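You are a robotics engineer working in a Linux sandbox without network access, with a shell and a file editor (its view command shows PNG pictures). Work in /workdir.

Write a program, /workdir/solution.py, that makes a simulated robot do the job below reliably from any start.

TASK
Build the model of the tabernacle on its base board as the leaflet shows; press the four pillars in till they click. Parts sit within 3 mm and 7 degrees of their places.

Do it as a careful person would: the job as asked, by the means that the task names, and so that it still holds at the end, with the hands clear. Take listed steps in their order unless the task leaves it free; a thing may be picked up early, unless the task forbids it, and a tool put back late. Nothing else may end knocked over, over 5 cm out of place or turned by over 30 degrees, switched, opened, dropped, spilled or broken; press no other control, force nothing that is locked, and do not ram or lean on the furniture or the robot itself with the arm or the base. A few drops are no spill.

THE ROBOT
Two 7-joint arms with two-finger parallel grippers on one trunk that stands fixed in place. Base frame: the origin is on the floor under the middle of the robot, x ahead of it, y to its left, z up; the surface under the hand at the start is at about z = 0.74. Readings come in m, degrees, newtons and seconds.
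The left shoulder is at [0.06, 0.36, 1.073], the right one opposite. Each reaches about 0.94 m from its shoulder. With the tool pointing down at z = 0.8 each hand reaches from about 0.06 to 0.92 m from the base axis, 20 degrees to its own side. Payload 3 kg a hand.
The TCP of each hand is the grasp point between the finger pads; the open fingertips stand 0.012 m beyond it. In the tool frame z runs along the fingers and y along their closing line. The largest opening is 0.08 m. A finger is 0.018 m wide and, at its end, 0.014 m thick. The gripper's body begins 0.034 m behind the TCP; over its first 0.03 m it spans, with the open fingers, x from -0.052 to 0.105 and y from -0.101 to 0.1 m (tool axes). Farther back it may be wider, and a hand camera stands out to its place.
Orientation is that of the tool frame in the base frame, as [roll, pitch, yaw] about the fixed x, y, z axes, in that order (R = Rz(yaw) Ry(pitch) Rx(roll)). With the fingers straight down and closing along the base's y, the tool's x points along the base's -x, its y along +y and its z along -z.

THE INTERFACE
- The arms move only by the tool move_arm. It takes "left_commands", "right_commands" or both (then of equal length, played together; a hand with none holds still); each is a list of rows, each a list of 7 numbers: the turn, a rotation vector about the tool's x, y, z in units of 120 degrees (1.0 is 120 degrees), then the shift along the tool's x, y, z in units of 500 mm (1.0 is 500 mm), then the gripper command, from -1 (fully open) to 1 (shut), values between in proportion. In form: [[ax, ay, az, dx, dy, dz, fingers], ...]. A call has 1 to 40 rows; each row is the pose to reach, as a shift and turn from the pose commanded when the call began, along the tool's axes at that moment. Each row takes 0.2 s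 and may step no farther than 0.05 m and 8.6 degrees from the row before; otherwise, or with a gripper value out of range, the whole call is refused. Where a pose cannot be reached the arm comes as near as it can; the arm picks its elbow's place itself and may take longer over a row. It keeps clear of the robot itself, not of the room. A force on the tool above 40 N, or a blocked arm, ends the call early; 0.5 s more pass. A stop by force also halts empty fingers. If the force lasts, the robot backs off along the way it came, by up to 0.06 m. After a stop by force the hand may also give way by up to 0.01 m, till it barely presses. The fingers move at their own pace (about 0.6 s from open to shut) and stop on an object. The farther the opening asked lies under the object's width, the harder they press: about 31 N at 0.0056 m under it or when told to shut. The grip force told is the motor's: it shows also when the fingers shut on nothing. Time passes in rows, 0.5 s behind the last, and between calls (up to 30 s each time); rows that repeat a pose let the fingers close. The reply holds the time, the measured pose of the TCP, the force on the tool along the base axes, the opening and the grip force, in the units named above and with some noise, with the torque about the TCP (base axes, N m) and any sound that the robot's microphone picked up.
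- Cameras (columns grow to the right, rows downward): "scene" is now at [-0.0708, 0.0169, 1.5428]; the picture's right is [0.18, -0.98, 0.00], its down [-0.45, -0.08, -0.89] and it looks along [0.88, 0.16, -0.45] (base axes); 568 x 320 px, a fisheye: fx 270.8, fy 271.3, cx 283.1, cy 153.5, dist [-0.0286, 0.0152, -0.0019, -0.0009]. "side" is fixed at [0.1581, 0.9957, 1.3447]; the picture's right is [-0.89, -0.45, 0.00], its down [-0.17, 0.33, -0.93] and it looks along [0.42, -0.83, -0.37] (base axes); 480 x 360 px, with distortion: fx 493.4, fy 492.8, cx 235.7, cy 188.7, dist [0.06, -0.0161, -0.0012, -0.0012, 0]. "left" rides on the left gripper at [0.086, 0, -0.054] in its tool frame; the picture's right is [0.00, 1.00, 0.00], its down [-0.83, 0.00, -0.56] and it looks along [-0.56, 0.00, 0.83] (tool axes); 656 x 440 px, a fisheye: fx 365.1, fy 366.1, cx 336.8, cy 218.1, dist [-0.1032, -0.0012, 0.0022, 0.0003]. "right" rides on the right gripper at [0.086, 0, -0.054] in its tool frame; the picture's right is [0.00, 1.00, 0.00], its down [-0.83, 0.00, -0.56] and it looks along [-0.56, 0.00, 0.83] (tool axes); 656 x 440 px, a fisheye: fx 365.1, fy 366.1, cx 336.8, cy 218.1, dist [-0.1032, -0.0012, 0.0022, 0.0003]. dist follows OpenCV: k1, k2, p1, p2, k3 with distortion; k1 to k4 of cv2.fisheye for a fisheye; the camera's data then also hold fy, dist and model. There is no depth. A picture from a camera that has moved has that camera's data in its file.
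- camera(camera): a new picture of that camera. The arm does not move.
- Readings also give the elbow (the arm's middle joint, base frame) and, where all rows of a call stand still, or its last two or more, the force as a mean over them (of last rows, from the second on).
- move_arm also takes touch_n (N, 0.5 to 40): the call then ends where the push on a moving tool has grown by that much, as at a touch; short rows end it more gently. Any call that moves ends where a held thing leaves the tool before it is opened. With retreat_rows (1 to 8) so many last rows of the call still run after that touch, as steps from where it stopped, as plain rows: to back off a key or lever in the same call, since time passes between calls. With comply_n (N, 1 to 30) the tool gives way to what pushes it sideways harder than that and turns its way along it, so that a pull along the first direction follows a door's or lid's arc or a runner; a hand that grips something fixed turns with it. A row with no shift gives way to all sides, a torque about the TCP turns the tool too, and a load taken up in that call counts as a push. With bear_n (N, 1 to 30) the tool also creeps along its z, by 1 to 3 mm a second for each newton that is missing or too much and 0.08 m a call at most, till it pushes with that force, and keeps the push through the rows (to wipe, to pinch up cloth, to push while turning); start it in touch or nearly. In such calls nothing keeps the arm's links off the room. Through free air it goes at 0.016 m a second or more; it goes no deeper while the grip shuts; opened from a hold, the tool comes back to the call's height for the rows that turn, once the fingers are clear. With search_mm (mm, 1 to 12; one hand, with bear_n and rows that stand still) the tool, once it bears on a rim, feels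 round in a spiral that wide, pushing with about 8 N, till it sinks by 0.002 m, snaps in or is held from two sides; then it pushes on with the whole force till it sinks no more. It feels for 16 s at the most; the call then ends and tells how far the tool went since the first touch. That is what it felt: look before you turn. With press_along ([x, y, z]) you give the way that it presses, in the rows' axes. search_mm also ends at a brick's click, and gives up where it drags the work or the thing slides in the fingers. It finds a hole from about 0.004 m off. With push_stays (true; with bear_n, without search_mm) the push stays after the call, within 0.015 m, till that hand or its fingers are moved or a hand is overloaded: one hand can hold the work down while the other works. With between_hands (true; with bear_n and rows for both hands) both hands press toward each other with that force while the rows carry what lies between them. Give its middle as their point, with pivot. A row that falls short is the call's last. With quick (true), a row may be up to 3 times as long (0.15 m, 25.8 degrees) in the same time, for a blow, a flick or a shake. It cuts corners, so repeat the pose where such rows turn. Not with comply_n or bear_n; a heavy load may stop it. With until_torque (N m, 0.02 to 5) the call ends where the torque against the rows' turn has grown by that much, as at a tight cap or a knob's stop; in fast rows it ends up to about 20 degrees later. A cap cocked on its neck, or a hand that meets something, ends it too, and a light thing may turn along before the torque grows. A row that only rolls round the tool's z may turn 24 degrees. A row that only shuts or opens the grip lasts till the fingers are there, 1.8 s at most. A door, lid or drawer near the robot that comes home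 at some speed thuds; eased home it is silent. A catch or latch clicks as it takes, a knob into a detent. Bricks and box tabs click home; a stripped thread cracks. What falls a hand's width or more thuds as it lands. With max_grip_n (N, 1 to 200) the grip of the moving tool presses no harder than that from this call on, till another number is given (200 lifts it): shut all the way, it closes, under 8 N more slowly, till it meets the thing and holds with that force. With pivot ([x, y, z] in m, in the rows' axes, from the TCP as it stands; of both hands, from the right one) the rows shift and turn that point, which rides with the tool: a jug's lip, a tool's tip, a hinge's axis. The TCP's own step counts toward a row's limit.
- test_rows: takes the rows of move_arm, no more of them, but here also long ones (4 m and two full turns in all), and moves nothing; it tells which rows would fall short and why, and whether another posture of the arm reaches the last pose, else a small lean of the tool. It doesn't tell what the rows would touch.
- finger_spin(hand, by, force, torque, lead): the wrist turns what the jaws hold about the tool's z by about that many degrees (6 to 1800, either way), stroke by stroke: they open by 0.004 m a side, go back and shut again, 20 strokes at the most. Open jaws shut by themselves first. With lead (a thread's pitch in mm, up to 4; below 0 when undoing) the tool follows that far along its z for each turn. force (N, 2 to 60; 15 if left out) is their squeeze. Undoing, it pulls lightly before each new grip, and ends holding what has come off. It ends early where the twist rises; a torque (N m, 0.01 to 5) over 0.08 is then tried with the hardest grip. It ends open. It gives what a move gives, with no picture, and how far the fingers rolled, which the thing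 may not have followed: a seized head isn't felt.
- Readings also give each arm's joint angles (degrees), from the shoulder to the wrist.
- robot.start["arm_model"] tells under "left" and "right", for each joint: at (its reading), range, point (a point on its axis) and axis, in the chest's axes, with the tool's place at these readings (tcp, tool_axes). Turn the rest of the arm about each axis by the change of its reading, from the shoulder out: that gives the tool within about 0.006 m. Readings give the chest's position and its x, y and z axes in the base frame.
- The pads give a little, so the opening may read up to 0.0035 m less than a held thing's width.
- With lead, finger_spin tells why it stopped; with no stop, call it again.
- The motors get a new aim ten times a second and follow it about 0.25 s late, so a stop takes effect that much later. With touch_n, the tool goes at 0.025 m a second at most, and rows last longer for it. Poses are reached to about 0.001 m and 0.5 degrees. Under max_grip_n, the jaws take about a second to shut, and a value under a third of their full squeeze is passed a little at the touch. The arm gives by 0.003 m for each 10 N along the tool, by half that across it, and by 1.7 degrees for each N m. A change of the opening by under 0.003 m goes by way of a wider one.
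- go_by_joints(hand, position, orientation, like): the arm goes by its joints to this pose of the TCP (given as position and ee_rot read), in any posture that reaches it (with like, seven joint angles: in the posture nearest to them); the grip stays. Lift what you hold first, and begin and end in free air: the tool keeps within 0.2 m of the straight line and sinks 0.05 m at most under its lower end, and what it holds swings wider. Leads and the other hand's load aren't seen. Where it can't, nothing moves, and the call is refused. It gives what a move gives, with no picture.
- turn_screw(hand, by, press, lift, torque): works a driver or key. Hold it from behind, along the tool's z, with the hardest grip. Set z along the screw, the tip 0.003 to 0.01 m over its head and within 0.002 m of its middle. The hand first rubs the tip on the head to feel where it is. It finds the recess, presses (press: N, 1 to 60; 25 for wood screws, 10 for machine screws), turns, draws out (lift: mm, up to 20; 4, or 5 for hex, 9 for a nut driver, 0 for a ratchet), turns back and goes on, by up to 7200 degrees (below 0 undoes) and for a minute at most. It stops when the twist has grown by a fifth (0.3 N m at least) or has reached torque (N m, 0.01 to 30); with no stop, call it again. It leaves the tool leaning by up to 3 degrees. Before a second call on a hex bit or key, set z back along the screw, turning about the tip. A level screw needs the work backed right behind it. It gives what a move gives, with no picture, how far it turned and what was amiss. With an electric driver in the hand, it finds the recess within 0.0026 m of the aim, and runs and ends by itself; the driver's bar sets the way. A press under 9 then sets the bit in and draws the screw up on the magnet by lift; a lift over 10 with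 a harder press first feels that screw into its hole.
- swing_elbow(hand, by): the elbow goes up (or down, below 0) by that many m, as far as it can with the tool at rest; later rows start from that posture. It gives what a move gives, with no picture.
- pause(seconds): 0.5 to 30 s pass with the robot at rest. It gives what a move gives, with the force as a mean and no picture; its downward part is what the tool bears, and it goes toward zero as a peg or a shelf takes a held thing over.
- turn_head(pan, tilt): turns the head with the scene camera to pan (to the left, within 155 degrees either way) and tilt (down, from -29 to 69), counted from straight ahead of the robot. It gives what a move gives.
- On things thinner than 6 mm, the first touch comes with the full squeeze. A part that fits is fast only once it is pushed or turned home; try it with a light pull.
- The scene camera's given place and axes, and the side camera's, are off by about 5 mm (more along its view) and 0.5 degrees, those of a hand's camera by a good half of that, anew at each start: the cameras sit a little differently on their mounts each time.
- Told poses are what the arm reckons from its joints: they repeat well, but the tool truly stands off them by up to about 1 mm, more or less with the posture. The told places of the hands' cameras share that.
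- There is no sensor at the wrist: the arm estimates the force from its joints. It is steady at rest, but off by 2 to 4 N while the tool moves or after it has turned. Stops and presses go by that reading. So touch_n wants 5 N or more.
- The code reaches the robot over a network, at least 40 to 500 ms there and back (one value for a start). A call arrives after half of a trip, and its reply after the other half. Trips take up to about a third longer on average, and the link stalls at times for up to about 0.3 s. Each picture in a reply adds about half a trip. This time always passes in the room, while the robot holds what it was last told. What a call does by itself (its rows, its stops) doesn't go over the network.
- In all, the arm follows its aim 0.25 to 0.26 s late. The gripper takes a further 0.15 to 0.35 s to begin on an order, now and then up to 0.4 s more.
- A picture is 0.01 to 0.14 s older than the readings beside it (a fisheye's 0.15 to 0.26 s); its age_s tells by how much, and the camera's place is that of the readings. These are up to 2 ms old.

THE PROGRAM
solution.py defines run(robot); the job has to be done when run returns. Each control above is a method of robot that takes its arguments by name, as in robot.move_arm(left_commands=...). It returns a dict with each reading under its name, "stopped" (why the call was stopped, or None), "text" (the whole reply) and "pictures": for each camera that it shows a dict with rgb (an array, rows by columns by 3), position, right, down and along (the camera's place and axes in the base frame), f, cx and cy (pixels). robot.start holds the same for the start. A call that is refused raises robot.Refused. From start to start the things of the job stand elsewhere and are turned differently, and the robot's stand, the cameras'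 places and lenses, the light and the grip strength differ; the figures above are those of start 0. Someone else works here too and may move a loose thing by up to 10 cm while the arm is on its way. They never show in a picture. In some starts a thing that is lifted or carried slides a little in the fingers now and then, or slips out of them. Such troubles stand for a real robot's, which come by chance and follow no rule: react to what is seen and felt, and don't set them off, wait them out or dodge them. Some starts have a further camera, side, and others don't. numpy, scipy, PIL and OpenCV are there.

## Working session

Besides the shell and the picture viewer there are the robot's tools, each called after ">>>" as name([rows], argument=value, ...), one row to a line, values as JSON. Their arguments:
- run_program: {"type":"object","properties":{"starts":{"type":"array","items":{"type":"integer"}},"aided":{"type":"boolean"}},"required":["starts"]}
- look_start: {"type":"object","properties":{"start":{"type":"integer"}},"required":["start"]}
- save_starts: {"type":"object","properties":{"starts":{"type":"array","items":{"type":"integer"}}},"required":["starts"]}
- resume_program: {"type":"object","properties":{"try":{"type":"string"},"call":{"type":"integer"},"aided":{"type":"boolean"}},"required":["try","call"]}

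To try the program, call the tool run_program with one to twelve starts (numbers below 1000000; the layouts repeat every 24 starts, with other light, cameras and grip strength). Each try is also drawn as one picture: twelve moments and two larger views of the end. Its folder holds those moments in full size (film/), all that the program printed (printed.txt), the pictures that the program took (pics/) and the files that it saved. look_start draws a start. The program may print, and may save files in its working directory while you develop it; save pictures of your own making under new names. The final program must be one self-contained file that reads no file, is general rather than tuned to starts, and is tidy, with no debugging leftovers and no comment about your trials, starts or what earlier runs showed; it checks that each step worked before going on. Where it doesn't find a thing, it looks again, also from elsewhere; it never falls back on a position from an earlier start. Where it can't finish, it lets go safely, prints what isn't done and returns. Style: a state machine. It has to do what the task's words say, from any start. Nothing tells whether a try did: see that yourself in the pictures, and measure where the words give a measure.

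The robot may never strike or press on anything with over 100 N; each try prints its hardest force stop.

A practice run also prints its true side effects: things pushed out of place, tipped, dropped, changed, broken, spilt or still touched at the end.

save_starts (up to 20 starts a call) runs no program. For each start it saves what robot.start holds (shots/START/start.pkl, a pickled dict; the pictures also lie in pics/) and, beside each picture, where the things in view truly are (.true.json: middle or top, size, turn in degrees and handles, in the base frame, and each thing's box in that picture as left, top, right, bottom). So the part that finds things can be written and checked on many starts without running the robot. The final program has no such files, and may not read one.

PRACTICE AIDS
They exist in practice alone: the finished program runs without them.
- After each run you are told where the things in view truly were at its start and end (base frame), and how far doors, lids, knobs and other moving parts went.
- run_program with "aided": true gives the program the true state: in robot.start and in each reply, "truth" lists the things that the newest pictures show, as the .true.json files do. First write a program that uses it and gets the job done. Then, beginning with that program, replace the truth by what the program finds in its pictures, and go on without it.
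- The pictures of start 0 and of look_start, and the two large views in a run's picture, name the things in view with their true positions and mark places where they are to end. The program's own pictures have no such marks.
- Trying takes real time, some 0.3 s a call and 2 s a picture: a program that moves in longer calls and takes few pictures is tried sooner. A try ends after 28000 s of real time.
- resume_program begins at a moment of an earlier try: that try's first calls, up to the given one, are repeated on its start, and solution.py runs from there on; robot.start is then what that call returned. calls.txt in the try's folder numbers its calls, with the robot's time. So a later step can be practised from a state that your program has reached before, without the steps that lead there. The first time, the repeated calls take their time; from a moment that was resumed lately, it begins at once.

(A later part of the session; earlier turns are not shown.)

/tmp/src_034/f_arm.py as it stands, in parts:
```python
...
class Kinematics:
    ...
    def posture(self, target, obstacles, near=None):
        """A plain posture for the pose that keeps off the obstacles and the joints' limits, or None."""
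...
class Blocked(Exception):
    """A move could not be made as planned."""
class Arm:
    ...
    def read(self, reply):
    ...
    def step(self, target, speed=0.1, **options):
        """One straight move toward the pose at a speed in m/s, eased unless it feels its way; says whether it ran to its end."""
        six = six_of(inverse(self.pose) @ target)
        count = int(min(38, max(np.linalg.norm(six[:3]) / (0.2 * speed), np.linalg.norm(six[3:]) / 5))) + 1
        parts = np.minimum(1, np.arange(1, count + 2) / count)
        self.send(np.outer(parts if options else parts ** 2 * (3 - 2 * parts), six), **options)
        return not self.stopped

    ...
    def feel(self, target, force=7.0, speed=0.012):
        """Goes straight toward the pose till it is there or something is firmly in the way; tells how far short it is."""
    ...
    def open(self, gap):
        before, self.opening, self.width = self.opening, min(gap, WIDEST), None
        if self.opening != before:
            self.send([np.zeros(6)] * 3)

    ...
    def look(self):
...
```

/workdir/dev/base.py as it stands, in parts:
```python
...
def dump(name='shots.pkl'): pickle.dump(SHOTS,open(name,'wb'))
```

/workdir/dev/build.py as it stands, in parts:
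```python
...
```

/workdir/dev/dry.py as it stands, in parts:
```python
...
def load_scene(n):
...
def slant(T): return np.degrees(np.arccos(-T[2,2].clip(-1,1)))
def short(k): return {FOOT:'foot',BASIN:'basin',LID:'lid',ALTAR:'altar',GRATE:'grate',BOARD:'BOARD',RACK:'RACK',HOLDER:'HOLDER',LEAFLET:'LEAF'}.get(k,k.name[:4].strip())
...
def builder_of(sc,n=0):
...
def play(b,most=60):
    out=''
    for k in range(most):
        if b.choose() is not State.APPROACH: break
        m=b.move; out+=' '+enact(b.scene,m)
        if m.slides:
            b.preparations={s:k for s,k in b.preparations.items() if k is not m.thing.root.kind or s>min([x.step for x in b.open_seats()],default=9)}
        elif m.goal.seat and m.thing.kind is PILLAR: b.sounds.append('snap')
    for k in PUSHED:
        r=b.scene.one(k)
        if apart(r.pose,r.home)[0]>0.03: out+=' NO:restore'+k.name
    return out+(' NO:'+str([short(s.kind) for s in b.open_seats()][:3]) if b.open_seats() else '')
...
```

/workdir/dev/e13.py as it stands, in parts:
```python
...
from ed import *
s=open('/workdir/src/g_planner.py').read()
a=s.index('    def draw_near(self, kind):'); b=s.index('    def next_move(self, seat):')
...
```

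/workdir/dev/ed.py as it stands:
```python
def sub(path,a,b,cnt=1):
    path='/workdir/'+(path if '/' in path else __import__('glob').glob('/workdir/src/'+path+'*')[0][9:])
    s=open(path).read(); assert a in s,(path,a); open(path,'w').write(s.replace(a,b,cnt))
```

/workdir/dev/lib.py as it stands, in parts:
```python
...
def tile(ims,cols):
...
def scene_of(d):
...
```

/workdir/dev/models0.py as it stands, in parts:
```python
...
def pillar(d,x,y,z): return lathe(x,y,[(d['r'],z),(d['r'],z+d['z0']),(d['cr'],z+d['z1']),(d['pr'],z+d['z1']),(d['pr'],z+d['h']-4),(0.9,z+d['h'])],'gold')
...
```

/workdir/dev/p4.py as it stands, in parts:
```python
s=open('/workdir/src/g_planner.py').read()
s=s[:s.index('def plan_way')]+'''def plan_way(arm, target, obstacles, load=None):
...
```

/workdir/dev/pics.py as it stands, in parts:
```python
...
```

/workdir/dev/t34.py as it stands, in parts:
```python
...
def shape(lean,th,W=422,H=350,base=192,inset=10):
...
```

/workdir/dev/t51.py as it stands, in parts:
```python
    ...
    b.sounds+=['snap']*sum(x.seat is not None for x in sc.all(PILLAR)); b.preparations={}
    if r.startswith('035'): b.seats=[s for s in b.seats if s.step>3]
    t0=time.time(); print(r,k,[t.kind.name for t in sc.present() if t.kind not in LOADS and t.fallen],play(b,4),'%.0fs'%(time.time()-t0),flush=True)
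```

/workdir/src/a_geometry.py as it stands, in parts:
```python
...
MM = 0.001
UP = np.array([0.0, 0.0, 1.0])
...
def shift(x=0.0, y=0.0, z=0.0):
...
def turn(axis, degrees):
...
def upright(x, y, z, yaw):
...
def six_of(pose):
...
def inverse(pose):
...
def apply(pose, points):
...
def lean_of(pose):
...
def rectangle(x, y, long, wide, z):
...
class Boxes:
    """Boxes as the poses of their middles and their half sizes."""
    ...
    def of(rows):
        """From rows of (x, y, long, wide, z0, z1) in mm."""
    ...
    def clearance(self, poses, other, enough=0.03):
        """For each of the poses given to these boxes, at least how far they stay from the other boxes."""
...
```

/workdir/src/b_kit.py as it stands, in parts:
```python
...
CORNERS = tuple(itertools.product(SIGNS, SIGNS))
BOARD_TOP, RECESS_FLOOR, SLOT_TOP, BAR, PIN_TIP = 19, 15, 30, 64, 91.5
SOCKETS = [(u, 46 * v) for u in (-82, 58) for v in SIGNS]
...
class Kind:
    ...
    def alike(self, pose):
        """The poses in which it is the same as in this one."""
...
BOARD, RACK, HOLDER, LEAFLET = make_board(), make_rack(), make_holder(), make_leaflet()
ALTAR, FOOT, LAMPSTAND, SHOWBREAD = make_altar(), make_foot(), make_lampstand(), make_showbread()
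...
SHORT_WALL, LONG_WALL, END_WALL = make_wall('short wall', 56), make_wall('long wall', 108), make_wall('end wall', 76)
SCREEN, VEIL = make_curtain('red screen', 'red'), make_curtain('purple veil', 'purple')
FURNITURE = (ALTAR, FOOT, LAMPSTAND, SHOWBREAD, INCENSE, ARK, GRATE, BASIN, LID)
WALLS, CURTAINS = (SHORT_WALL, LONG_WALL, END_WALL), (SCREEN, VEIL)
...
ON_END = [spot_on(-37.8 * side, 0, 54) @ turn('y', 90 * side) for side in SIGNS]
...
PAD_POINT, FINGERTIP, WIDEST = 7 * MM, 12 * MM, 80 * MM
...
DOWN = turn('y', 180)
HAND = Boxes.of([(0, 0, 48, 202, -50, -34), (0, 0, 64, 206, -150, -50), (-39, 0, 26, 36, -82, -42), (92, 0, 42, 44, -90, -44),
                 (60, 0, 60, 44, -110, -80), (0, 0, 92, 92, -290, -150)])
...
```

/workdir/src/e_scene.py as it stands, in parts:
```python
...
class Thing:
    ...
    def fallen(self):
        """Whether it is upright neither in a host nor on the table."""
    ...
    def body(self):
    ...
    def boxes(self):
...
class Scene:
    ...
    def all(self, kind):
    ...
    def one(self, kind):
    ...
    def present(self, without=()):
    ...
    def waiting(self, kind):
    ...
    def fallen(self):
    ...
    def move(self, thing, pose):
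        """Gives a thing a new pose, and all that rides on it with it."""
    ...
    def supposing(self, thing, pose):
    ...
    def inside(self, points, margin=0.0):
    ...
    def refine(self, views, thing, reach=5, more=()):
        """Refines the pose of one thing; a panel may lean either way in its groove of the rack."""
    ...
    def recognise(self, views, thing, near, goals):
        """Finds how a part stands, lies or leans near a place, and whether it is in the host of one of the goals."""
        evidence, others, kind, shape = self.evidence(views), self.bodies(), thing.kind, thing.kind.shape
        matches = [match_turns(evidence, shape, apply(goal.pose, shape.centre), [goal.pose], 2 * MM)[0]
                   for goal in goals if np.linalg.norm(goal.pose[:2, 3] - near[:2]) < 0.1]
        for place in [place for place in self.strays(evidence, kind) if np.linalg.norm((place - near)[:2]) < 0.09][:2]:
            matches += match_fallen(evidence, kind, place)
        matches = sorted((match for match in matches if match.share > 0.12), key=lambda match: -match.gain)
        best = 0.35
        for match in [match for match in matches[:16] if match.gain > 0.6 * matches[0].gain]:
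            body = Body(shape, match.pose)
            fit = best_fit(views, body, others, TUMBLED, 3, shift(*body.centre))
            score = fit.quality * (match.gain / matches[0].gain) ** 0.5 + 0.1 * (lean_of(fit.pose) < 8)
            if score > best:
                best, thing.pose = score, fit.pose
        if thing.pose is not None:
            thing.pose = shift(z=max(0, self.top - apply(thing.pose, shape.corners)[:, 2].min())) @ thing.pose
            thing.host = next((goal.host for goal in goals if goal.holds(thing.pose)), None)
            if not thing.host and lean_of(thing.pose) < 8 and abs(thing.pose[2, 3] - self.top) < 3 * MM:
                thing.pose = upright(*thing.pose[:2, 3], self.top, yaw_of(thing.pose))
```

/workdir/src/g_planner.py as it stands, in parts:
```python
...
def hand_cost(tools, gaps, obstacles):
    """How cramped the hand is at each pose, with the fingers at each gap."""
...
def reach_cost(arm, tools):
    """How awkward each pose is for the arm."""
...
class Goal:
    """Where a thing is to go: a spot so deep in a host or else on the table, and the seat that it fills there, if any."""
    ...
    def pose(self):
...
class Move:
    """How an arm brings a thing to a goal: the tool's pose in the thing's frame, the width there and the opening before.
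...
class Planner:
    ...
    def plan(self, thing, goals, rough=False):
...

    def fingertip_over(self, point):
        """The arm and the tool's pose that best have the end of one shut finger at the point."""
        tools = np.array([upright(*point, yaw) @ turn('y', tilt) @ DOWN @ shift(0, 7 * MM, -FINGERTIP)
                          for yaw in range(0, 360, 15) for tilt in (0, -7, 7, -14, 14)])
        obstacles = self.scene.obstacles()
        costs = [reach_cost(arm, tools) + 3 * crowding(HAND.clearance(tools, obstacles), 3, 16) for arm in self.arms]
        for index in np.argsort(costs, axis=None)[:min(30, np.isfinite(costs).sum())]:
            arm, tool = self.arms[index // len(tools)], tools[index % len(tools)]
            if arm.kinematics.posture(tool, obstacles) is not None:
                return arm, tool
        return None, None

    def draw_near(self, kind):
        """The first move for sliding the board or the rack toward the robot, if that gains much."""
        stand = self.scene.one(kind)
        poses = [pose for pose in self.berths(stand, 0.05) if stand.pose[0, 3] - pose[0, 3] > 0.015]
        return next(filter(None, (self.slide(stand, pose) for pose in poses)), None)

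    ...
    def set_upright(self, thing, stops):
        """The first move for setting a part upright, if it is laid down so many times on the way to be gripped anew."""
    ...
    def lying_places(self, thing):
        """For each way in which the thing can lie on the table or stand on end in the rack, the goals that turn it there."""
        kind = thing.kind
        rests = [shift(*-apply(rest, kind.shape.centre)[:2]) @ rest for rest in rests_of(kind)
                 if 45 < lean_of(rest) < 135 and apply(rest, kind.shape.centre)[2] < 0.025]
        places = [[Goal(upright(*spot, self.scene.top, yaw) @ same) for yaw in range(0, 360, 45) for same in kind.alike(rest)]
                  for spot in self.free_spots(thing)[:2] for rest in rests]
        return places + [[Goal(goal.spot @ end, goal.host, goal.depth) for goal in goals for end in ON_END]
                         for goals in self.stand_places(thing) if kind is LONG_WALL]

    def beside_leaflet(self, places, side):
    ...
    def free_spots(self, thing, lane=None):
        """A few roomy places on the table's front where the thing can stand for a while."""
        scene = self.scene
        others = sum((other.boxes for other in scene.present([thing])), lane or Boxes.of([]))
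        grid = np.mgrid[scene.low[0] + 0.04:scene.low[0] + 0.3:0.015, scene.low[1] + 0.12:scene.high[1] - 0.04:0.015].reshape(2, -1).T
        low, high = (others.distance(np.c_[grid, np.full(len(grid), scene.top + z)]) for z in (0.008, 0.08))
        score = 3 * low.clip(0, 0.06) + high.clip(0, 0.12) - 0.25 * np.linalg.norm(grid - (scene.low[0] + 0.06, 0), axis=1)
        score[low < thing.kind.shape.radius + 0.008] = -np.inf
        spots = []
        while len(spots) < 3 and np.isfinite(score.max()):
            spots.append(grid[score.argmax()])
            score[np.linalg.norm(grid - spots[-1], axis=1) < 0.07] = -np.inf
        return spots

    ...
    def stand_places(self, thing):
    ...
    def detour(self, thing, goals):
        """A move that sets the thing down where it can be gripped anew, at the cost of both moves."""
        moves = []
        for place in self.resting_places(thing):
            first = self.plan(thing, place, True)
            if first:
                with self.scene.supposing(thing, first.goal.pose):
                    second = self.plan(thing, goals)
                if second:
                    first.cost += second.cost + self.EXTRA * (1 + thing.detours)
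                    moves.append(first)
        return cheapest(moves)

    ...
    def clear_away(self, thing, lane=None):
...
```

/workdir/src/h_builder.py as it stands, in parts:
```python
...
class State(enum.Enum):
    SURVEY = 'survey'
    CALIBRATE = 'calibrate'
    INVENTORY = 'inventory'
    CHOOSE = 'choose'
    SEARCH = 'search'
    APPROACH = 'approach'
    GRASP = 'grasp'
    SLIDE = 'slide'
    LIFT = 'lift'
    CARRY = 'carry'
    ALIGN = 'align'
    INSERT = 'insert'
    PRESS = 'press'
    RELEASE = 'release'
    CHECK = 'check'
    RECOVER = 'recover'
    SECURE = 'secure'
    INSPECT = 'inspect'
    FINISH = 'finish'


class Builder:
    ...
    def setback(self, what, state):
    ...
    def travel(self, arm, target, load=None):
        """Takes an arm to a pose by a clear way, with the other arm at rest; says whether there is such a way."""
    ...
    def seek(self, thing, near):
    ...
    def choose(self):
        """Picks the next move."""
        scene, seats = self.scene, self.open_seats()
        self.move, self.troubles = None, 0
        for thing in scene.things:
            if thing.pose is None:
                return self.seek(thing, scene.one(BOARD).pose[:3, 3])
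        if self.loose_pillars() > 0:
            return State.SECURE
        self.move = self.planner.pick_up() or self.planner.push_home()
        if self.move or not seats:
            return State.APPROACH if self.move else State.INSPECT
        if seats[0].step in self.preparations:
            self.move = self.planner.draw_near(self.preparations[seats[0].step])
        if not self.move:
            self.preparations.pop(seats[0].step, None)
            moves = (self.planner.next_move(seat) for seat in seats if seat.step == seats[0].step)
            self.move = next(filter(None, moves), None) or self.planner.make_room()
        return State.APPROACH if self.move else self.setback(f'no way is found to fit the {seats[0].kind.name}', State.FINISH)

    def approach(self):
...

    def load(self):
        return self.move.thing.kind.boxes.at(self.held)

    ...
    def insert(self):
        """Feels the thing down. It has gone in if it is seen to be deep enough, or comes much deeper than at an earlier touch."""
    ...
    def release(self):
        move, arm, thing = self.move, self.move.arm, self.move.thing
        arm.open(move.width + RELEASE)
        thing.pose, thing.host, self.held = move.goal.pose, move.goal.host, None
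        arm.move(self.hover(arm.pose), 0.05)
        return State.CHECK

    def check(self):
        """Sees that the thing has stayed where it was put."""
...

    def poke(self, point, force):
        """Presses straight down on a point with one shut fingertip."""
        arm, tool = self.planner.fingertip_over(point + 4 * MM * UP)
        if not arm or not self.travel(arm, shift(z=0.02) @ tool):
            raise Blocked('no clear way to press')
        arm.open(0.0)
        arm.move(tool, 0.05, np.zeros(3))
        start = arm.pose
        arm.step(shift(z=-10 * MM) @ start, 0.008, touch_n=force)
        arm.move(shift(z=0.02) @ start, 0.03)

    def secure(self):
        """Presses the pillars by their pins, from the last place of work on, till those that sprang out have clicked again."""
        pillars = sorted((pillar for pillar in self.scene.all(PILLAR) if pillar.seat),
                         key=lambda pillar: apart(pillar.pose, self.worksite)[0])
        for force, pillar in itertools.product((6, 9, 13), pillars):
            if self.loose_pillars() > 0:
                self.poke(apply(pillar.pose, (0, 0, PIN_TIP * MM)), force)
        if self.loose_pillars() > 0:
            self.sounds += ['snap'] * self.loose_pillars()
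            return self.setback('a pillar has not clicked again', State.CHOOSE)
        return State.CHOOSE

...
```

```bash
cd /workdir && export OMP_NUM_THREADS=1 OPENBLAS_NUM_THREADS=1; python3 dev/pics.py 037_start3 "157,158,159,160,161,165" 3 0.65 o && cp v/m.png v/m1.png; for a in "037_start16 150,151" "037_start57 170,171" "037_start58 57,58" "037_start58 136,137"; do set -- $a; python3 dev/pics.py $1 $2 2 0.5 o; cp v/m.png v/p_$1_$2.png; done; python3 - <<'E'
import cv2,numpy as np
I=[cv2.imread('v/p_%s.png'%n) for n in ('037_start16_150,151','037_start57_170,171','037_start58_57,58','037_start58_136,137')]
cv2.imwrite('v/m2.png',np.vstack([np.hstack(I[:2]),np.hstack(I[2:])]))
E
python3 dev/lg.py 037_start3 793 826 f | cut -c1-500
```

```text
CHOOSE 793 => left purple veil ASIDE cost 6.7 slant 25 open 70/80 at [797.1 196.2 755.8] to [797.1 193. 746.6] (0s);
APPROACH 793 |p157 purple veil hand r5 q0.62 [0.2 0.1 -0.3] [0.6 -0.5 -1.5] n146; purple veil hand r2 q0.78 [0.3 0 0.2] [0.1 0.4 -0.1] n171;
GRASP 798 |p158 purple veil hand r2 q0.80 [-0.6 -0.2 -2.2] [0.3 3.3 0.7] n99; shut 69.3 for 70.0;
LIFT 805
CARRY 805 |p159 panel rack r2 q0.89 [-0.6 0.1 -0.1] [0 0 -0.2] n271; purple veil hand r2 q0.59 [-0.4 -0.1 -0.2] [0.1 -0.1 0.1] n148; purple veil hand r4 q0.73 [-0.5 -0.1 -1.5] [0.1 -3.3 0.1] n168; purple veil hand r4 q0.73 [3.1 -0.1 -3.2] [0.1 -3.3 0.1] n168; purple veil hand r4 q0.51 [3.7 0 -0.4] [0 3.7 0] n133; purple veil hand r4 q0.71 [10.2 -0.1 -6.8] [0.1 -3.3 0.1] n168; purple veil r2 q0.58 [0.2 0.2 -0.2] [-0.1 -0.1 0] n149;
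ALIGN 811 feel -> [0.5 0.2 10.8] F [0.3 -1.8 0.4] gap 69.3; |p160 panel rack r2 q0.78 [0.2 -0.3 -0.3] [0 0 0.2] n226; purple veil hand r2 q0.60 [-0.1 0 0.1] [0 0 0.1] n157; purple veil hand r4 q0.60 [-0.1 0 0.1] [0 0 0.1] n157; purple veil hand r4 q0.59 [3.3 -0.1 -1.6] [0 0 0.1] n158; purple veil hand r4 q0.50 [4.9 0 -1.6] [0 -0.3 0.1] n157; purple veil hand r4 q0.51 [6.7 0 -1.5] [-0.1 -0.3 0] n130; purple veil r2 q0.60 [0 0 -0.1] [0 -0.1 0] n156;
INSERT 815 feel -> [0.4 0.1 -0.6] F [-2.8 1.5 5.7] gap 69.3;
RELEASE 820
CHECK 823 |p161 panel rack r5 q0.56 [0.1 -0.1 0] [0 0 0] n211; panel rack r2 q0.56 [0.1 0 0] [0 0 0] n211; panel rack r9 q0.56 [0.1 0 0] [0 0 0] n211; purple veil hand r2 q0.00 [0 0 0] [0 0 0] n101; purple veil hand r2 q0.00 [0 0 0] [0 0 0] n101; purple veil hand r2 q0.00 [0 0 0] [0 0 0] n99; purple veil hand r2 q0.07 [0 -0.1 0] [1.9 0 0.1] n100; SETBACK the purple veil is not where it was put;
SEARCH 825 |p162 |p163 |p164 |p165 |p166 purple veil hand r3 q0.81 [0.2 0 -0.3] [2.1 -0.9 1.3] n568; purple veil hand r3 q0.81 [-0.6 -0.7 -0.3] [0.2 -1. 0.5] n568; purple veil hand r3 q0.81 [0.2 0 -0.3] [-2.8 0.3 -1.] n568; purple veil hand r3 q0.81 [-0.6 0.8 -0.3] [-2.8 -0.1 -1.] n568; purple veil hand r3 q0.81 [-1.3 -1.5 -3.2] [6.6 -7.9 3.3] n569; purple veil hand r3 q0.81 [0.9 0.8 -0.3] [-3.2 13. 1.3] n568; purple veil hand r3 q0.81 [0.1 0 -0.2] [-0.9 15.4 0.1] n571; purple veil hand r3 q0.32
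```

View /workdir/v/m1.png

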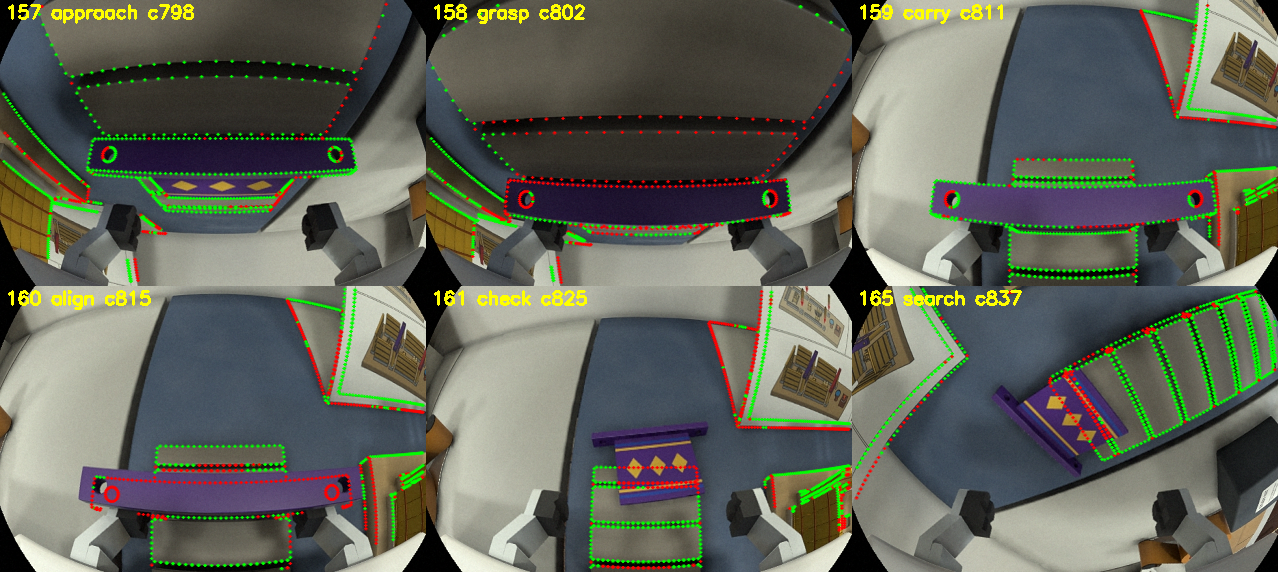

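View /workdir/v/m2.png

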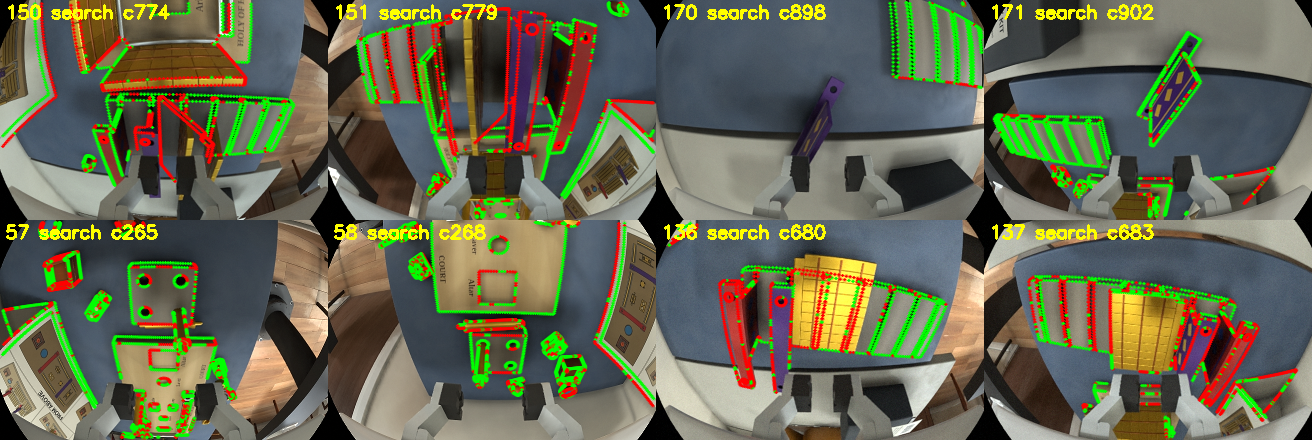

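```bash
cd /workdir && cat > dev/x_drag.py <<'E'
def experiment(b):
    t=b.scene.fallen()[0]; rack=b.scene.one(RACK); way=-0.025*rack.pose[:3,0]
    def truth(tag): print(tag,[(x['name'],x['centre'],x['yaw']) for x in _TRUTH[0] if 'long' in x['name'] and x['centre'][2]<0.77])
    for mode in ('plain','bear'):
        point=t.body.centre+2.3*MM*UP
        arm,tool=b.planner.fingertip_over(point+4*MM*UP)
        print(arm.side,six_of(tool))
        b.travel(arm,shift(z=0.05)@tool); arm.open(0.0); b._state='x'; arm.look(); truth('before')
        arm.move(tool,0.05); arm.step(shift(z=-10*MM)@arm.pose,0.008,touch_n=6); print(arm.stopped,arm.force,(arm.pose-tool)[:3,3]*1e3)
        arm.read(arm.robot.pause(seconds=0.5)); print('rest',arm.force)
        if mode=='plain': arm.step(shift(*way)@arm.pose,0.015)
        else: arm.step(shift(*way)@arm.pose,0.015,bear_n=4,press_along=(arm.pose[:3,:3].T@-UP).tolist())
        print(arm.stopped,arm.force,(arm.pose-tool)[:3,3]*1e3)
        arm.move(shift(z=0.05)@arm.pose); v=arm.look(); truth('after'); t.pose=shift(*way)@t.pose; print(b.scene.refine([v],t,9),t.body.centre)
E
python3 dev/build.py dev 037_start58 683 dev/x_drag.py
```

```text
resume at call 683
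```

>>> resume_program(try="037_start58", call=683, aided=true)

```text
start 58: the program ran to its end; ended at 1281 s after 22 calls; force stops 0; side effects: none; picture: runs/038_start58/film.png
truly, at the start (base frame, m): model base board middle [0.732, -0.178, 0.755], turned -91.0 degrees; model ark middle [0.582, -0.102, 0.752], turned 170.0 degrees; winged ark lid middle [0.592, -0.299, 0.753], turned -156.0 degrees; incense altar middle [0.593, 0.143, 0.757], turned 122.0 degrees; showbread table middle [0.773, -0.421, 0.756], turned 47.0 degrees; seven-branched lampstand middle [0.576, -0.247, 0.764], turned -159.0 degrees; laver foot middle [0.568, -0.172, 0.753], turned -56.0 degrees; laver basin middle [0.836, -0.55, 0.749], turned -78.0 degrees; bronze altar middle [0.817, -0.478, 0.757], turned 92.0 degrees; fire grate middle [0.726, -0.529, 0.754], turned -160.0 degrees; end wall panel middle [0.74, 0.117, 0.783], turned -99.0 degrees; short wall panel middle [0.671, 0.128, 0.783], turned -99.0 degrees; short wall panel middle [0.775, 0.111, 0.783], turned -99.0 degrees; long wall panel middle [0.706, 0.122, 0.783], turned -99.0 degrees; long wall panel middle [0.809, 0.105, 0.783], turned -99.0 degrees; purple veil panel middle [0.844, 0.099, 0.78], turned -99.0 degrees
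truly, at the end (base frame, m): model base board middle [0.691, -0.179, 0.755], turned -92.0 degrees; model ark middle [0.582, -0.102, 0.752], turned 170.0 degrees; winged ark lid middle [0.592, -0.299, 0.753], turned -156.0 degrees; incense altar middle [0.565, -0.422, 0.757], turned 89.0 degrees; showbread table middle [0.773, -0.421, 0.756], turned 47.0 degrees; seven-branched lampstand middle [0.576, -0.247, 0.764], turned -159.0 degrees; laver foot middle [0.568, -0.172, 0.753], turned -56.0 degrees; laver basin middle [0.836, -0.55, 0.749], turned -78.0 degrees; bronze altar middle [0.817, -0.478, 0.757], turned 92.0 degrees; fire grate middle [0.726, -0.529, 0.754], turned -160.0 degrees; end wall panel middle [0.696, -0.015, 0.798], turned 178.0 degrees; short wall panel middle [0.741, -0.055, 0.798], turned -91.0 degrees; short wall panel middle [0.649, -0.052, 0.798], turned -91.0 degrees; long wall panel middle [0.737, -0.168, 0.798], turned -92.0 degrees; long wall panel middle [0.677, 0.112, 0.756], turned -99.0 degrees; purple veil panel middle [0.746, 0.115, 0.781], turned -99.0 degrees
left [  0.7   0.1   0.8 175.4 -23.1  21.5]
before [('long wall panel', [0.705, 0.109, 0.756], -97.0)]
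stopped in row 5 (left hand): the force on the tool changed by as much as was asked; the commanded pose now lies on the row's line, as far along as the tool got [-0.3  1.1  0.5] [-0.2 -0.1 -1.9]
rest [0.  0.7 0.8]
None [0.7 0.9 0.3] [-25.2   3.8  -2.3]
after [('long wall panel', [0.698, 0.11, 0.756], -97.0)]
True [0.7 0.1 0.8]
left [  0.7   0.1   0.8 175.4 -23.1  21.5]
before [('long wall panel', [0.698, 0.11, 0.756], -97.0)]
stopped in row 4 (left hand): the force on the tool changed by as much as was asked; the commanded pose now lies on the row's line, as far along as the tool got [ 0.1 -0.6  0.6] [ 0.3  0.2 -1.1]
rest [ 0.2 -0.5  0.5]
None [1.7 0.  3.6] [-23.9   3.3  -1.1]
after [('long wall panel', [0.677, 0.112, 0.756], -99.0)]
True [0.7 0.1 0.8]
calls 705 sim 1280 s real 21 s open seats 13
```

```bash
cd /workdir && export OMP_NUM_THREADS=1 OPENBLAS_NUM_THREADS=1 && python3 - <<'E'
import sys,re; sys.path.insert(0,'dev')
from ed import sub
s=open('src/g_planner.py').read()
a=s.index('    def fingertip_over'); b=s.index('    def draw_near')
s=s[:a]+'''    def fingertip_on(self, thing, way=(0, 0, 0)):
        """The best move that puts the end of one finger on the top of a thing and takes it along the way, or None."""
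        corners = apply(thing.pose, thing.kind.shape.corners)
        top = corners[corners[:, 2] > corners[:, 2].max() - 1.5 * MM].mean(0)
        turns = np.array([turn('z', yaw) @ turn('y', slant) @ DOWN @ turn('z', spin) for slant in (0, 7, 15, 30, 40, 50, 60)
                          for yaw in range(0, 360, 15) for spin in range(0, 360, 30 if slant else 360)])
        tools, gaps = np.tile(turns, (2, 1, 1)), np.repeat([0, WIDEST], len(turns))
        ends = np.array(rectangle(0, 7, 18, 14, FINGERTIP / MM)) * MM + np.outer(gaps, (0, 0.5, 0))[:, None]
        ends = np.einsum('nij,nkj->nki', tools[:, :3, :3], ends)
        weights = np.exp(-ends[..., 2:] / (4 * MM))
        tools[:, :3, 3] = top - (ends * weights).sum(1) / weights.sum(1)
        later, obstacles = shift(*way) @ tools, self.scene.obstacles([thing])
        costs = np.array([reach_cost(arm, tools) + reach_cost(arm, later) for arm in self.arms]) + 20 * gaps
        costs[:, (gaps > 0) & (tools[:, 2, 1] > -0.2)] = np.inf
        some = np.isfinite(costs).any(0)
        costs[:, some] += sum(hand_cost(poses[some], gaps[some], obstacles) for poses in (tools, later)) if some.any() else 0
        for index in np.argsort(costs, axis=None)[:min(30, np.isfinite(costs).sum())]:
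            arm, k = self.arms[index // len(tools)], index % len(tools)
            if all(arm.kinematics.posture(poses[k], obstacles) is not None for poses in (tools, later)):
                return Move(arm, thing, Goal(shift(*way) @ thing.pose), inverse(thing.pose) @ tools[k], 0, gaps[k], costs.flat[index])
        return None

    def drag(self, thing):
        """A move that drags a part out of a tight place: to where it can be gripped, or else to where it has more room."""
        scene, centre = self.scene, thing.body.centre
        others = sum((other.boxes for other in scene.present([thing])), scene.room)
        longest = np.linalg.svd(apply(thing.pose, thing.kind.shape.corners)[:, :2] - centre[:2], False)[2][0]
        ranked = []
        for yaw, length in itertools.product(range(0, 360, 45), (0.025, 0.05)):
            way = apply(turn('z', yaw), np.r_[length * longest, 0])
            room = thing.boxes.clearance(np.array([shift(*part * way + 3 * MM * UP) for part in np.linspace(0, 1, 8)]), others)
            if room.min() > min(0, room[0] - MM) and scene.inside(centre + way, 0.03):
                around = thing.boxes.clearance(shift(*way + 0.015 * UP), others)[0]
                ranked.append((0.5 * np.linalg.norm((centre + way)[:2] - (0.5, -0.15)) + 0.3 * length - around, yaw, length, way))
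        moves = list(filter(None, (self.fingertip_on(thing, way) for *_, way in sorted(ranked)[:8])))
        for move in moves:
            with scene.supposing(thing, move.goal.pose):
                if any(self.set_upright(thing, stops) for stops in range(3)):
                    return move
        return moves[0] if moves else None

'''+s[b:]
open('src/g_planner.py','w').write(s)
sub('e','''+ 0.1 * (lean_of(fit.pose) < 8)''','''+ 0.07 * fit.pose[2, 2] + 0.04 * (lean_of(fit.pose) < 8)''')
sub('h','''    SLIDE = 'slide'
''','''    SLIDE = 'slide'
    DRAG = 'drag'
''')
sub('h','''        return State.APPROACH if self.move else self.setback(f'no way is found to fit the {seats[0].kind.name}', State.FINISH)
''','''        if self.move:
            return State.APPROACH
        stuck = [thing for thing in scene.fallen() + scene.waiting(seats[0].kind) if not thing.host and thing.detours < 6]
        self.move = next(filter(None, map(self.planner.drag, stuck)), None)
        return State.DRAG if self.move else self.setback(f'no way is found to fit the {seats[0].kind.name}', State.FINISH)
''')
sub('h','''    def load(self):''','''    def fingertip_to(self, move, above):
        """Brings the end of a finger so high over the top of a thing."""
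        tool = move.thing.pose @ move.grip
        move.arm.open(move.opening)
        if not self.travel(move.arm, shift(z=0.025) @ tool):
            raise Blocked(f'no clear way to the {move.thing.kind.name}')
        move.arm.move(shift(z=above) @ tool, 0.05, np.zeros(3))

    def drag(self):
        """Drags a part out of a tight place with a fingertip that bears lightly on it, and looks where it has come to."""
        move, arm, thing = self.move, self.move.arm, self.move.thing
        thing.detours += 1
        self.fingertip_to(move, 5 * MM)
        start = arm.pose
        arm.feel(shift(z=-0.02) @ start, 6)
        arm.step(shift(*move.way) @ arm.pose, 0.015, bear_n=4, press_along=(-arm.pose[2, :3]).tolist())
        arm.move(shift(z=0.02 + (start - arm.pose)[2, 3]) @ arm.pose, 0.03)
        return self.seek(thing, thing.body.centre + move.way)

    def load(self):''')
sub('h','''        thing.pose, thing.host, self.held = move.goal.pose, move.goal.host, None
''','''        thing.pose, thing.host, self.held = move.goal.pose, move.goal.host, None
        back = arm.pose @ shift(z=-0.026)
        if not move.goal.seat and HAND.clearance(back, self.scene.obstacles())[0] > 3 * MM:
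            arm.move(back, 0.03)
''')
s=open('src/h_builder.py').read()
a=s.index('    def poke'); b=s.index('    def secure')
s=s[:a]+'''    def poke(self, pillar, force):
        """Presses straight down on a pillar's pin with a fingertip."""
        move = self.planner.fingertip_on(pillar)
        if move:
            self.fingertip_to(move, 4 * MM)
            start = move.arm.pose
            move.arm.step(shift(z=-10 * MM) @ start, 0.008, touch_n=force)
            move.arm.move(shift(z=0.02) @ start, 0.03)

'''+s[b:]
s=s.replace("self.poke(apply(pillar.pose, (0, 0, PIN_TIP * MM)), force)","self.poke(pillar, force)")
open('src/h_builder.py','w').write(s)
sub('b',"BOARD_TOP, RECESS_FLOOR, SLOT_TOP, BAR, PIN_TIP = 19, 15, 30, 64, 91.5","BOARD_TOP, RECESS_FLOOR, SLOT_TOP, BAR = 19, 15, 30, 64")
s=open('dev/dry.py').read()
s=s.replace("""        if b.choose() is not State.APPROACH: break
        m=b.move;""","""        st=b.choose()
        if st is State.DRAG:
            m=b.move; out+=' <drag %s %.0f,%.0f sl%.0f g%.0f>'%(short(m.thing.kind),m.way[0]*1e3,m.way[1]*1e3,slant(m.thing.pose@m.grip),m.opening*1e3); m.thing.pose=m.goal.pose; m.thing.detours+=1; continue
        if st is not State.APPROACH: break
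        m=b.move;""")
open('dev/dry.py','w').write(s)
s=open('dev/t51.py').read().replace("if r.startswith('035')","if r[:3] in ('035','037')").replace("play(b,4)","play(b,5)").replace("    t0=time.time();","    if r[:3]=='037' and c>310: b.seats=[s for s in b.seats if s.step>4 or any(t.seat is s for t in sc.things)]\n    t0=time.time();")
open('dev/t51.py','w').write(s)
E
grep -n "def rectangle" -A3 src/a_geometry.py; grep -n "PIN_TIP" src/*.py
cat > dev/t52.py <<'E'
import sys; sys.path.insert(0,'dev')
from dry import *
for n,P in pickle.load(open('dev/corner%s.pkl'%sys.argv[1],'rb')):
    if P[0,3]<0.8: continue
    sc,_=load_scene(n); t=sc.one(ALTAR); t.pose=P; b=builder_of(sc,n); b.seats=b.seats[:1]; b.planner.push_home=lambda:None; t0=time.time()
    print(n,'at %.0f, wall %.0f'%(P[0,3]*1e3,(P[1,3]-sc.low[1])*1e3),play(b,7),'%.0fs'%(time.time()-t0),flush=True)
E
timeout 500 python3 dev/t51.py "[('037_start58',683),('037_start58',300),('037_start3',840),('037_start57',902),('037_start16',779)]" > /tmp/a1 2>&1 & timeout 500 python3 dev/t52.py 1 > /tmp/a2 2>&1; wait; cat /tmp/a1 /tmp/a2 | cut -c1-250
```

```text
126:def rectangle(x, y, long, wide, z):
127-    return [(x + a * long / 2, y + b * wide / 2, z) for a, b in ((-1, -1), (1, -1), (1, 1), (-1, 1))]
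128-
129-
037_start58 683 ['long wall', 'pillar']  <drag long -39,-31 sl30 g80> [RACK 59,-9] (long l36/10) (long l50/10) r0/0 NO:restorepanel rack NO:['red', 'purp'] 17s
037_start58 300 ['pillar']  <drag pill -25,-1 sl15 g0> (pill r23/7) r0/0 r5/1 r10/2 NO:['end', 'shor', 'long'] 24s
037_start3 840 ['purple veil']  <drag purp 3,-25 sl7 g0> <drag purp -15,-20 sl7 g0> <drag purp 3,-25 sl7 g0> <drag purp -3,25 sl7 g0> <drag purp 3,-25 sl7 g0> NO:restorepanel rack NO:['purp'] 5s
037_start57 902 ['purple veil']  <drag purp -23,-44 sl0 g0> <drag purp -11,-22 sl0 g0> <drag purp 8,-24 sl0 g0> <drag purp -11,-22 sl0 g0> <drag purp -11,-22 sl0 g0> NO:restorepanel rack NO:['purp'] 8s
037_start16 779 ['long wall']  <drag long -0,-25 sl0 g0> <drag long 0,25 sl0 g0> <drag long -0,-25 sl0 g0> <drag long 0,25 sl0 g0> <drag long -0,-25 sl0 g0> NO:['shor', 'long', 'red'] 15s
no way is found to fit the bronze altar
19 at 966, wall 51  NO:['altar'] 17s
20 at 916, wall 57  <drag altar -18,18 sl30 g0> [LEAF 0,45] (altar r35/13) r0/0 NO:restoreleaflet 91s
10 at 904, wall 57  <drag altar -35,35 sl30 g0> (altar r10/13) r0/0 91s
no way is found to fit the bronze altar
19 at 990, wall 119  NO:['altar'] 12s
no way is found to fit the bronze altar
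14 at 963, wall 99  NO:['altar'] 9s
no way is found to fit the bronze altar
19 at 967, wall 57  NO:['altar'] 13s
no way is found to fit the bronze altar
14 at 935, wall 56  NO:['altar'] 10s
```

```bash
cd /workdir && export OMP_NUM_THREADS=1 OPENBLAS_NUM_THREADS=1 && python3 - <<'E'
import sys,re; sys.path.insert(0,'dev')
from ed import sub
sub('g','''        ranked = []
        for yaw, length''','''        moves = []
        for yaw, length''')
sub('g','''            if room.min() > min(0, room[0] - MM) and scene.inside(centre + way, 0.03):
                around = thing.boxes.clearance(shift(*way + 0.015 * UP), others)[0]
                ranked.append((0.5 * np.linalg.norm((centre + way)[:2] - (0.5, -0.15)) + 0.3 * length - around, yaw, length, way))
        moves = list(filter(None, (self.fingertip_on(thing, way) for *_, way in sorted(ranked)[:8])))
        for move in moves:
''','''            move = room.min() > min(0, room[0] - MM) and scene.inside(centre + way, 0.03) and self.fingertip_on(thing, way)
            if move:
                around = thing.boxes.clearance(shift(*way + 0.015 * UP), others)[0]
                move.cost += 80 * np.linalg.norm((centre + way)[:2] - (0.5, -0.15)) + 60 * length - 100 * around
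                moves.append(move)
        moves.sort(key=lambda move: move.cost)
        for move in moves[:8]:
''')
s=open('dev/t51.py').read().replace("    t0=time.time();","""    if r[:3]=='037' and c>310: sc.things[:]=[t for t in sc.things if t.kind not in FURNITURE]
    for t in sc.fallen():
        if t.kind in WALLS and lean_of(t.pose)>120: t.pose=t.pose@shift(z=0.0756)@turn('y',180)
    t0=time.time();""")
open('dev/t51.py','w').write(s)
s=open('dev/t52.py').read().replace("t0=time.time()","t0=time.time(); L=sc.one(LEAFLET); L.pose=shift(y=0.1)@L.pose; sc.things[:]=[x for x in sc.things if x is t or x.kind not in FURNITURE]")
open('dev/t52.py','w').write(s)
E
timeout 500 python3 dev/t51.py "[('037_start58',683),('037_start3',840),('037_start57',902),('037_start16',779)]" > /tmp/a1 2>&1 & timeout 500 python3 dev/t52.py 2 > /tmp/a2 2>&1; wait; cat /tmp/a1 /tmp/a2 | cut -c1-250
```

```text
037_start58 683 ['long wall', 'pillar']  <drag long -20,-16 sl40 g0> [RACK 59,-9] (long l36/11) (long l50/10) r0/0 NO:restorepanel rack NO:['red', 'purp'] 12s
037_start3 840 ['purple veil']  <drag purp 3,-25 sl7 g0> <drag purp -15,-20 sl7 g0> <drag purp 3,-25 sl7 g0> <drag purp -3,25 sl7 g0> <drag purp 3,-25 sl7 g0> NO:restorepanel rack NO:['purp'] 5s
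037_start57 902 ['purple veil']  <drag purp -23,-44 sl0 g0> <drag purp -11,-22 sl0 g0> <drag purp 8,-24 sl0 g0> <drag purp -11,-22 sl0 g0> <drag purp -11,-22 sl0 g0> NO:restorepanel rack NO:['purp'] 8s
037_start16 779 ['long wall']  (long r33/4) r3/0 r0/0 r20/6 l10/0 0s
no way is found to fit the bronze altar
14 at 962, wall 78  NO:restoreleaflet NO:['altar'] 5s
no way is found to fit the bronze altar
14 at 940, wall 56  NO:restoreleaflet NO:['altar'] 4s
19 at 916, wall 51  [HOLDER -42,-2] (altar r51/18) r0/0 NO:restoreleaflet 27s
20 at 930, wall 81  [HOLDER -37,-19] (altar r50/14) r0/0 NO:restoreleaflet 46s
no way is found to fit the bronze altar
19 at 962, wall 50  NO:restoreleaflet NO:['altar'] 5s
no way is found to fit the bronze altar
19 at 982, wall 106  NO:restoreleaflet NO:['altar'] 5s
20 at 910, wall 35  <drag altar -35,35 sl40 g0> r25/3 NO:restoreleaflet 13s
10 at 911, wall 69  [HOLDER -37,-20] (altar r40/12) r0/0 NO:restoreleaflet 50s
20 at 919, wall 51  [HOLDER -37,-19] (altar r51/18) r0/0 NO:restoreleaflet 21s
no way is found to fit the bronze altar
14 at 961, wall 119  NO:restoreleaflet NO:['altar'] 5s
```

```bash
cd /workdir && export OMP_NUM_THREADS=1 OPENBLAS_NUM_THREADS=1 && cat > dev/t53.py <<'E'
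import sys; sys.path.insert(0,'dev')
from dry import *
for r,c in [('037_start3',840),('037_start57',902)]:
    ck=pickle.load(open('runs/'+r+'/dump.pkl','rb'))['ckpt']; sc=scene_of(ck[min(k for k in ck if k>=c)]); b=builder_of(sc,0); P=b.planner
    sc.things[:]=[t for t in sc.things if t.kind not in FURNITURE]; t=sc.one(VEIL)
    print(r,t.body.centre,t.pose[:3,2],'spots',P.free_spots(t),'rack',sc.one(RACK).pose[:3,3],sc.one(RACK).home[:3,3],sc.high)
    m=P.plan(t,[Goal(t.pose)],True); print(' take',m and (m.cost,slant(t.pose@m.grip),m.width))
    for goals in P.lying_places(t):
        m=P.plan(t,goals,True); print('  lay',m and (m.cost,m.goal.pose[:3,3],m.goal.pose[:3,2]))
        for g in goals[::2]:
            with sc.supposing(t,g.pose):
                u=P.clear_away(t); print('     ',g.pose[:3,2],u and u.cost)
        break
E
python3 dev/t53.py
```

```text
037_start3 [0.852 0.183 0.755] [ 0.973  0.14  -0.182] spots [array([ 0.792, -0.404]), array([ 0.867, -0.419])] rack [0.727 0.192 0.741] [0.783 0.193 0.741] [1.076 0.265]
 take None
  lay None
      [0.996 0.    0.086] None
      [0.704 0.704 0.086] None
      [0.    0.996 0.086] None
      [-0.704  0.704  0.086] None
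      [-0.996  0.     0.086] None
      [-0.704 -0.704  0.086] None
      [-0.    -0.996  0.086] None
      [ 0.704 -0.704  0.086] None
037_start57 [0.769 0.212 0.776] [-0.001  0.001 -1.   ] spots [array([0.792, 0.13 ]), array([ 0.747, -0.44 ])] rack [0.567 0.111 0.741] [0.8   0.113 0.741] [1.043 0.217]
 take (np.float64(4.772692337874283), np.float64(0.059014569905848115), np.float64(0.07))
  lay None
      [0.996 0.    0.086] None
      [0.704 0.704 0.086] None
      [0.    0.996 0.086] 5.816052218213558
      [-0.704  0.704  0.086] 5.845731833567813
      [-0.996  0.     0.086] 6.744093242714643
      [-0.704 -0.704  0.086] 7.131782656655671
      [-0.    -0.996  0.086] 8.273800068258923
      [ 0.704 -0.704  0.086] None
```

```bash
cd /workdir && export OMP_NUM_THREADS=1 OPENBLAS_NUM_THREADS=1 && python3 - <<'E'
import sys,re; sys.path.insert(0,'dev')
from ed import sub
sub('g','''        score[low < thing.kind.shape.radius + 0.008] = -np.inf''','''        score[low < min(thing.kind.shape.radius, 0.035) + 0.008] = -np.inf''')
sub('g','''        places = [[Goal(upright(*spot, self.scene.top, yaw) @ same) for yaw in range(0, 360, 45) for same in kind.alike(rest)]
                  for spot in self.free_spots(thing)[:2] for rest in rests]
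        return places + [[Goal(goal.spot @ end, goal.host, goal.depth) for goal in goals for end in ON_END]
                         for goals in self.stand_places(thing) if kind is LONG_WALL]
''','''        others, places = sum((other.boxes for other in self.scene.present([thing])), Boxes.of([])), []
        for spot, rest in itertools.product(self.free_spots(thing), rests):
            poses = np.array([upright(*spot, self.scene.top, yaw) @ rest for yaw in range(0, 360, 45)])
            places.append([Goal(same) for pose in poses[kind.boxes.clearance(poses, others) > 6 * MM] for same in kind.alike(pose)])
        places += [[Goal(goal.spot @ end, goal.host, goal.depth) for goal in goals for end in ON_END]
                   for goals in self.stand_places(thing) if kind is LONG_WALL]
        return filter(None, places)
''')
E
python3 dev/t53.py; timeout 500 python3 dev/t51.py "[('037_start3',840),('037_start57',902)]"
```

```text
037_start3 [0.852 0.183 0.755] [ 0.973  0.14  -0.182] spots [array([0.612, 0.001]), array([0.612, 0.076]), array([ 0.612, -0.074])] rack [0.727 0.192 0.741] [0.783 0.193 0.741] [1.076 0.265]
 take None
  lay None
      [0.996 0.    0.086] None
      [0.    0.996 0.086] None
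      [-0.704  0.704  0.086] 5.602951644050937
      [-0.996  0.     0.086] 5.611494365084788
      [-0.704 -0.704  0.086] 5.720363174955978
      [-0.    -0.996  0.086] None
037_start57 [0.769 0.212 0.776] [-0.001  0.001 -1.   ] spots [array([ 0.567, -0.005]), array([ 0.567, -0.08 ]), array([0.792, 0.13 ])] rack [0.567 0.111 0.741] [0.8   0.113 0.741] [1.043 0.217]
 take (np.float64(4.772692337874283), np.float64(0.059014569905848115), np.float64(0.07))
  lay None
      [0.996 0.    0.086] None
      [0.    0.996 0.086] None
      [-0.996  0.     0.086] 5.366179195873107
      [-0.704 -0.704  0.086] 5.323676737643071
      [-0.    -0.996  0.086] None
037_start3 840 ['purple veil']  <drag purp 3,-25 sl7 g0> <drag purp -15,-20 sl7 g0> <drag purp 3,-25 sl7 g0> <drag purp -3,25 sl7 g0> <drag purp 3,-25 sl7 g0> NO:restorepanel rack NO:['purp'] 8s
037_start57 902 ['purple veil']  <drag purp -23,-44 sl0 g0> <drag purp -11,-22 sl0 g0> <drag purp 8,-24 sl0 g0> <drag purp -11,-22 sl0 g0> <drag purp -11,-22 sl0 g0> NO:restorepanel rack NO:['purp'] 11s
```

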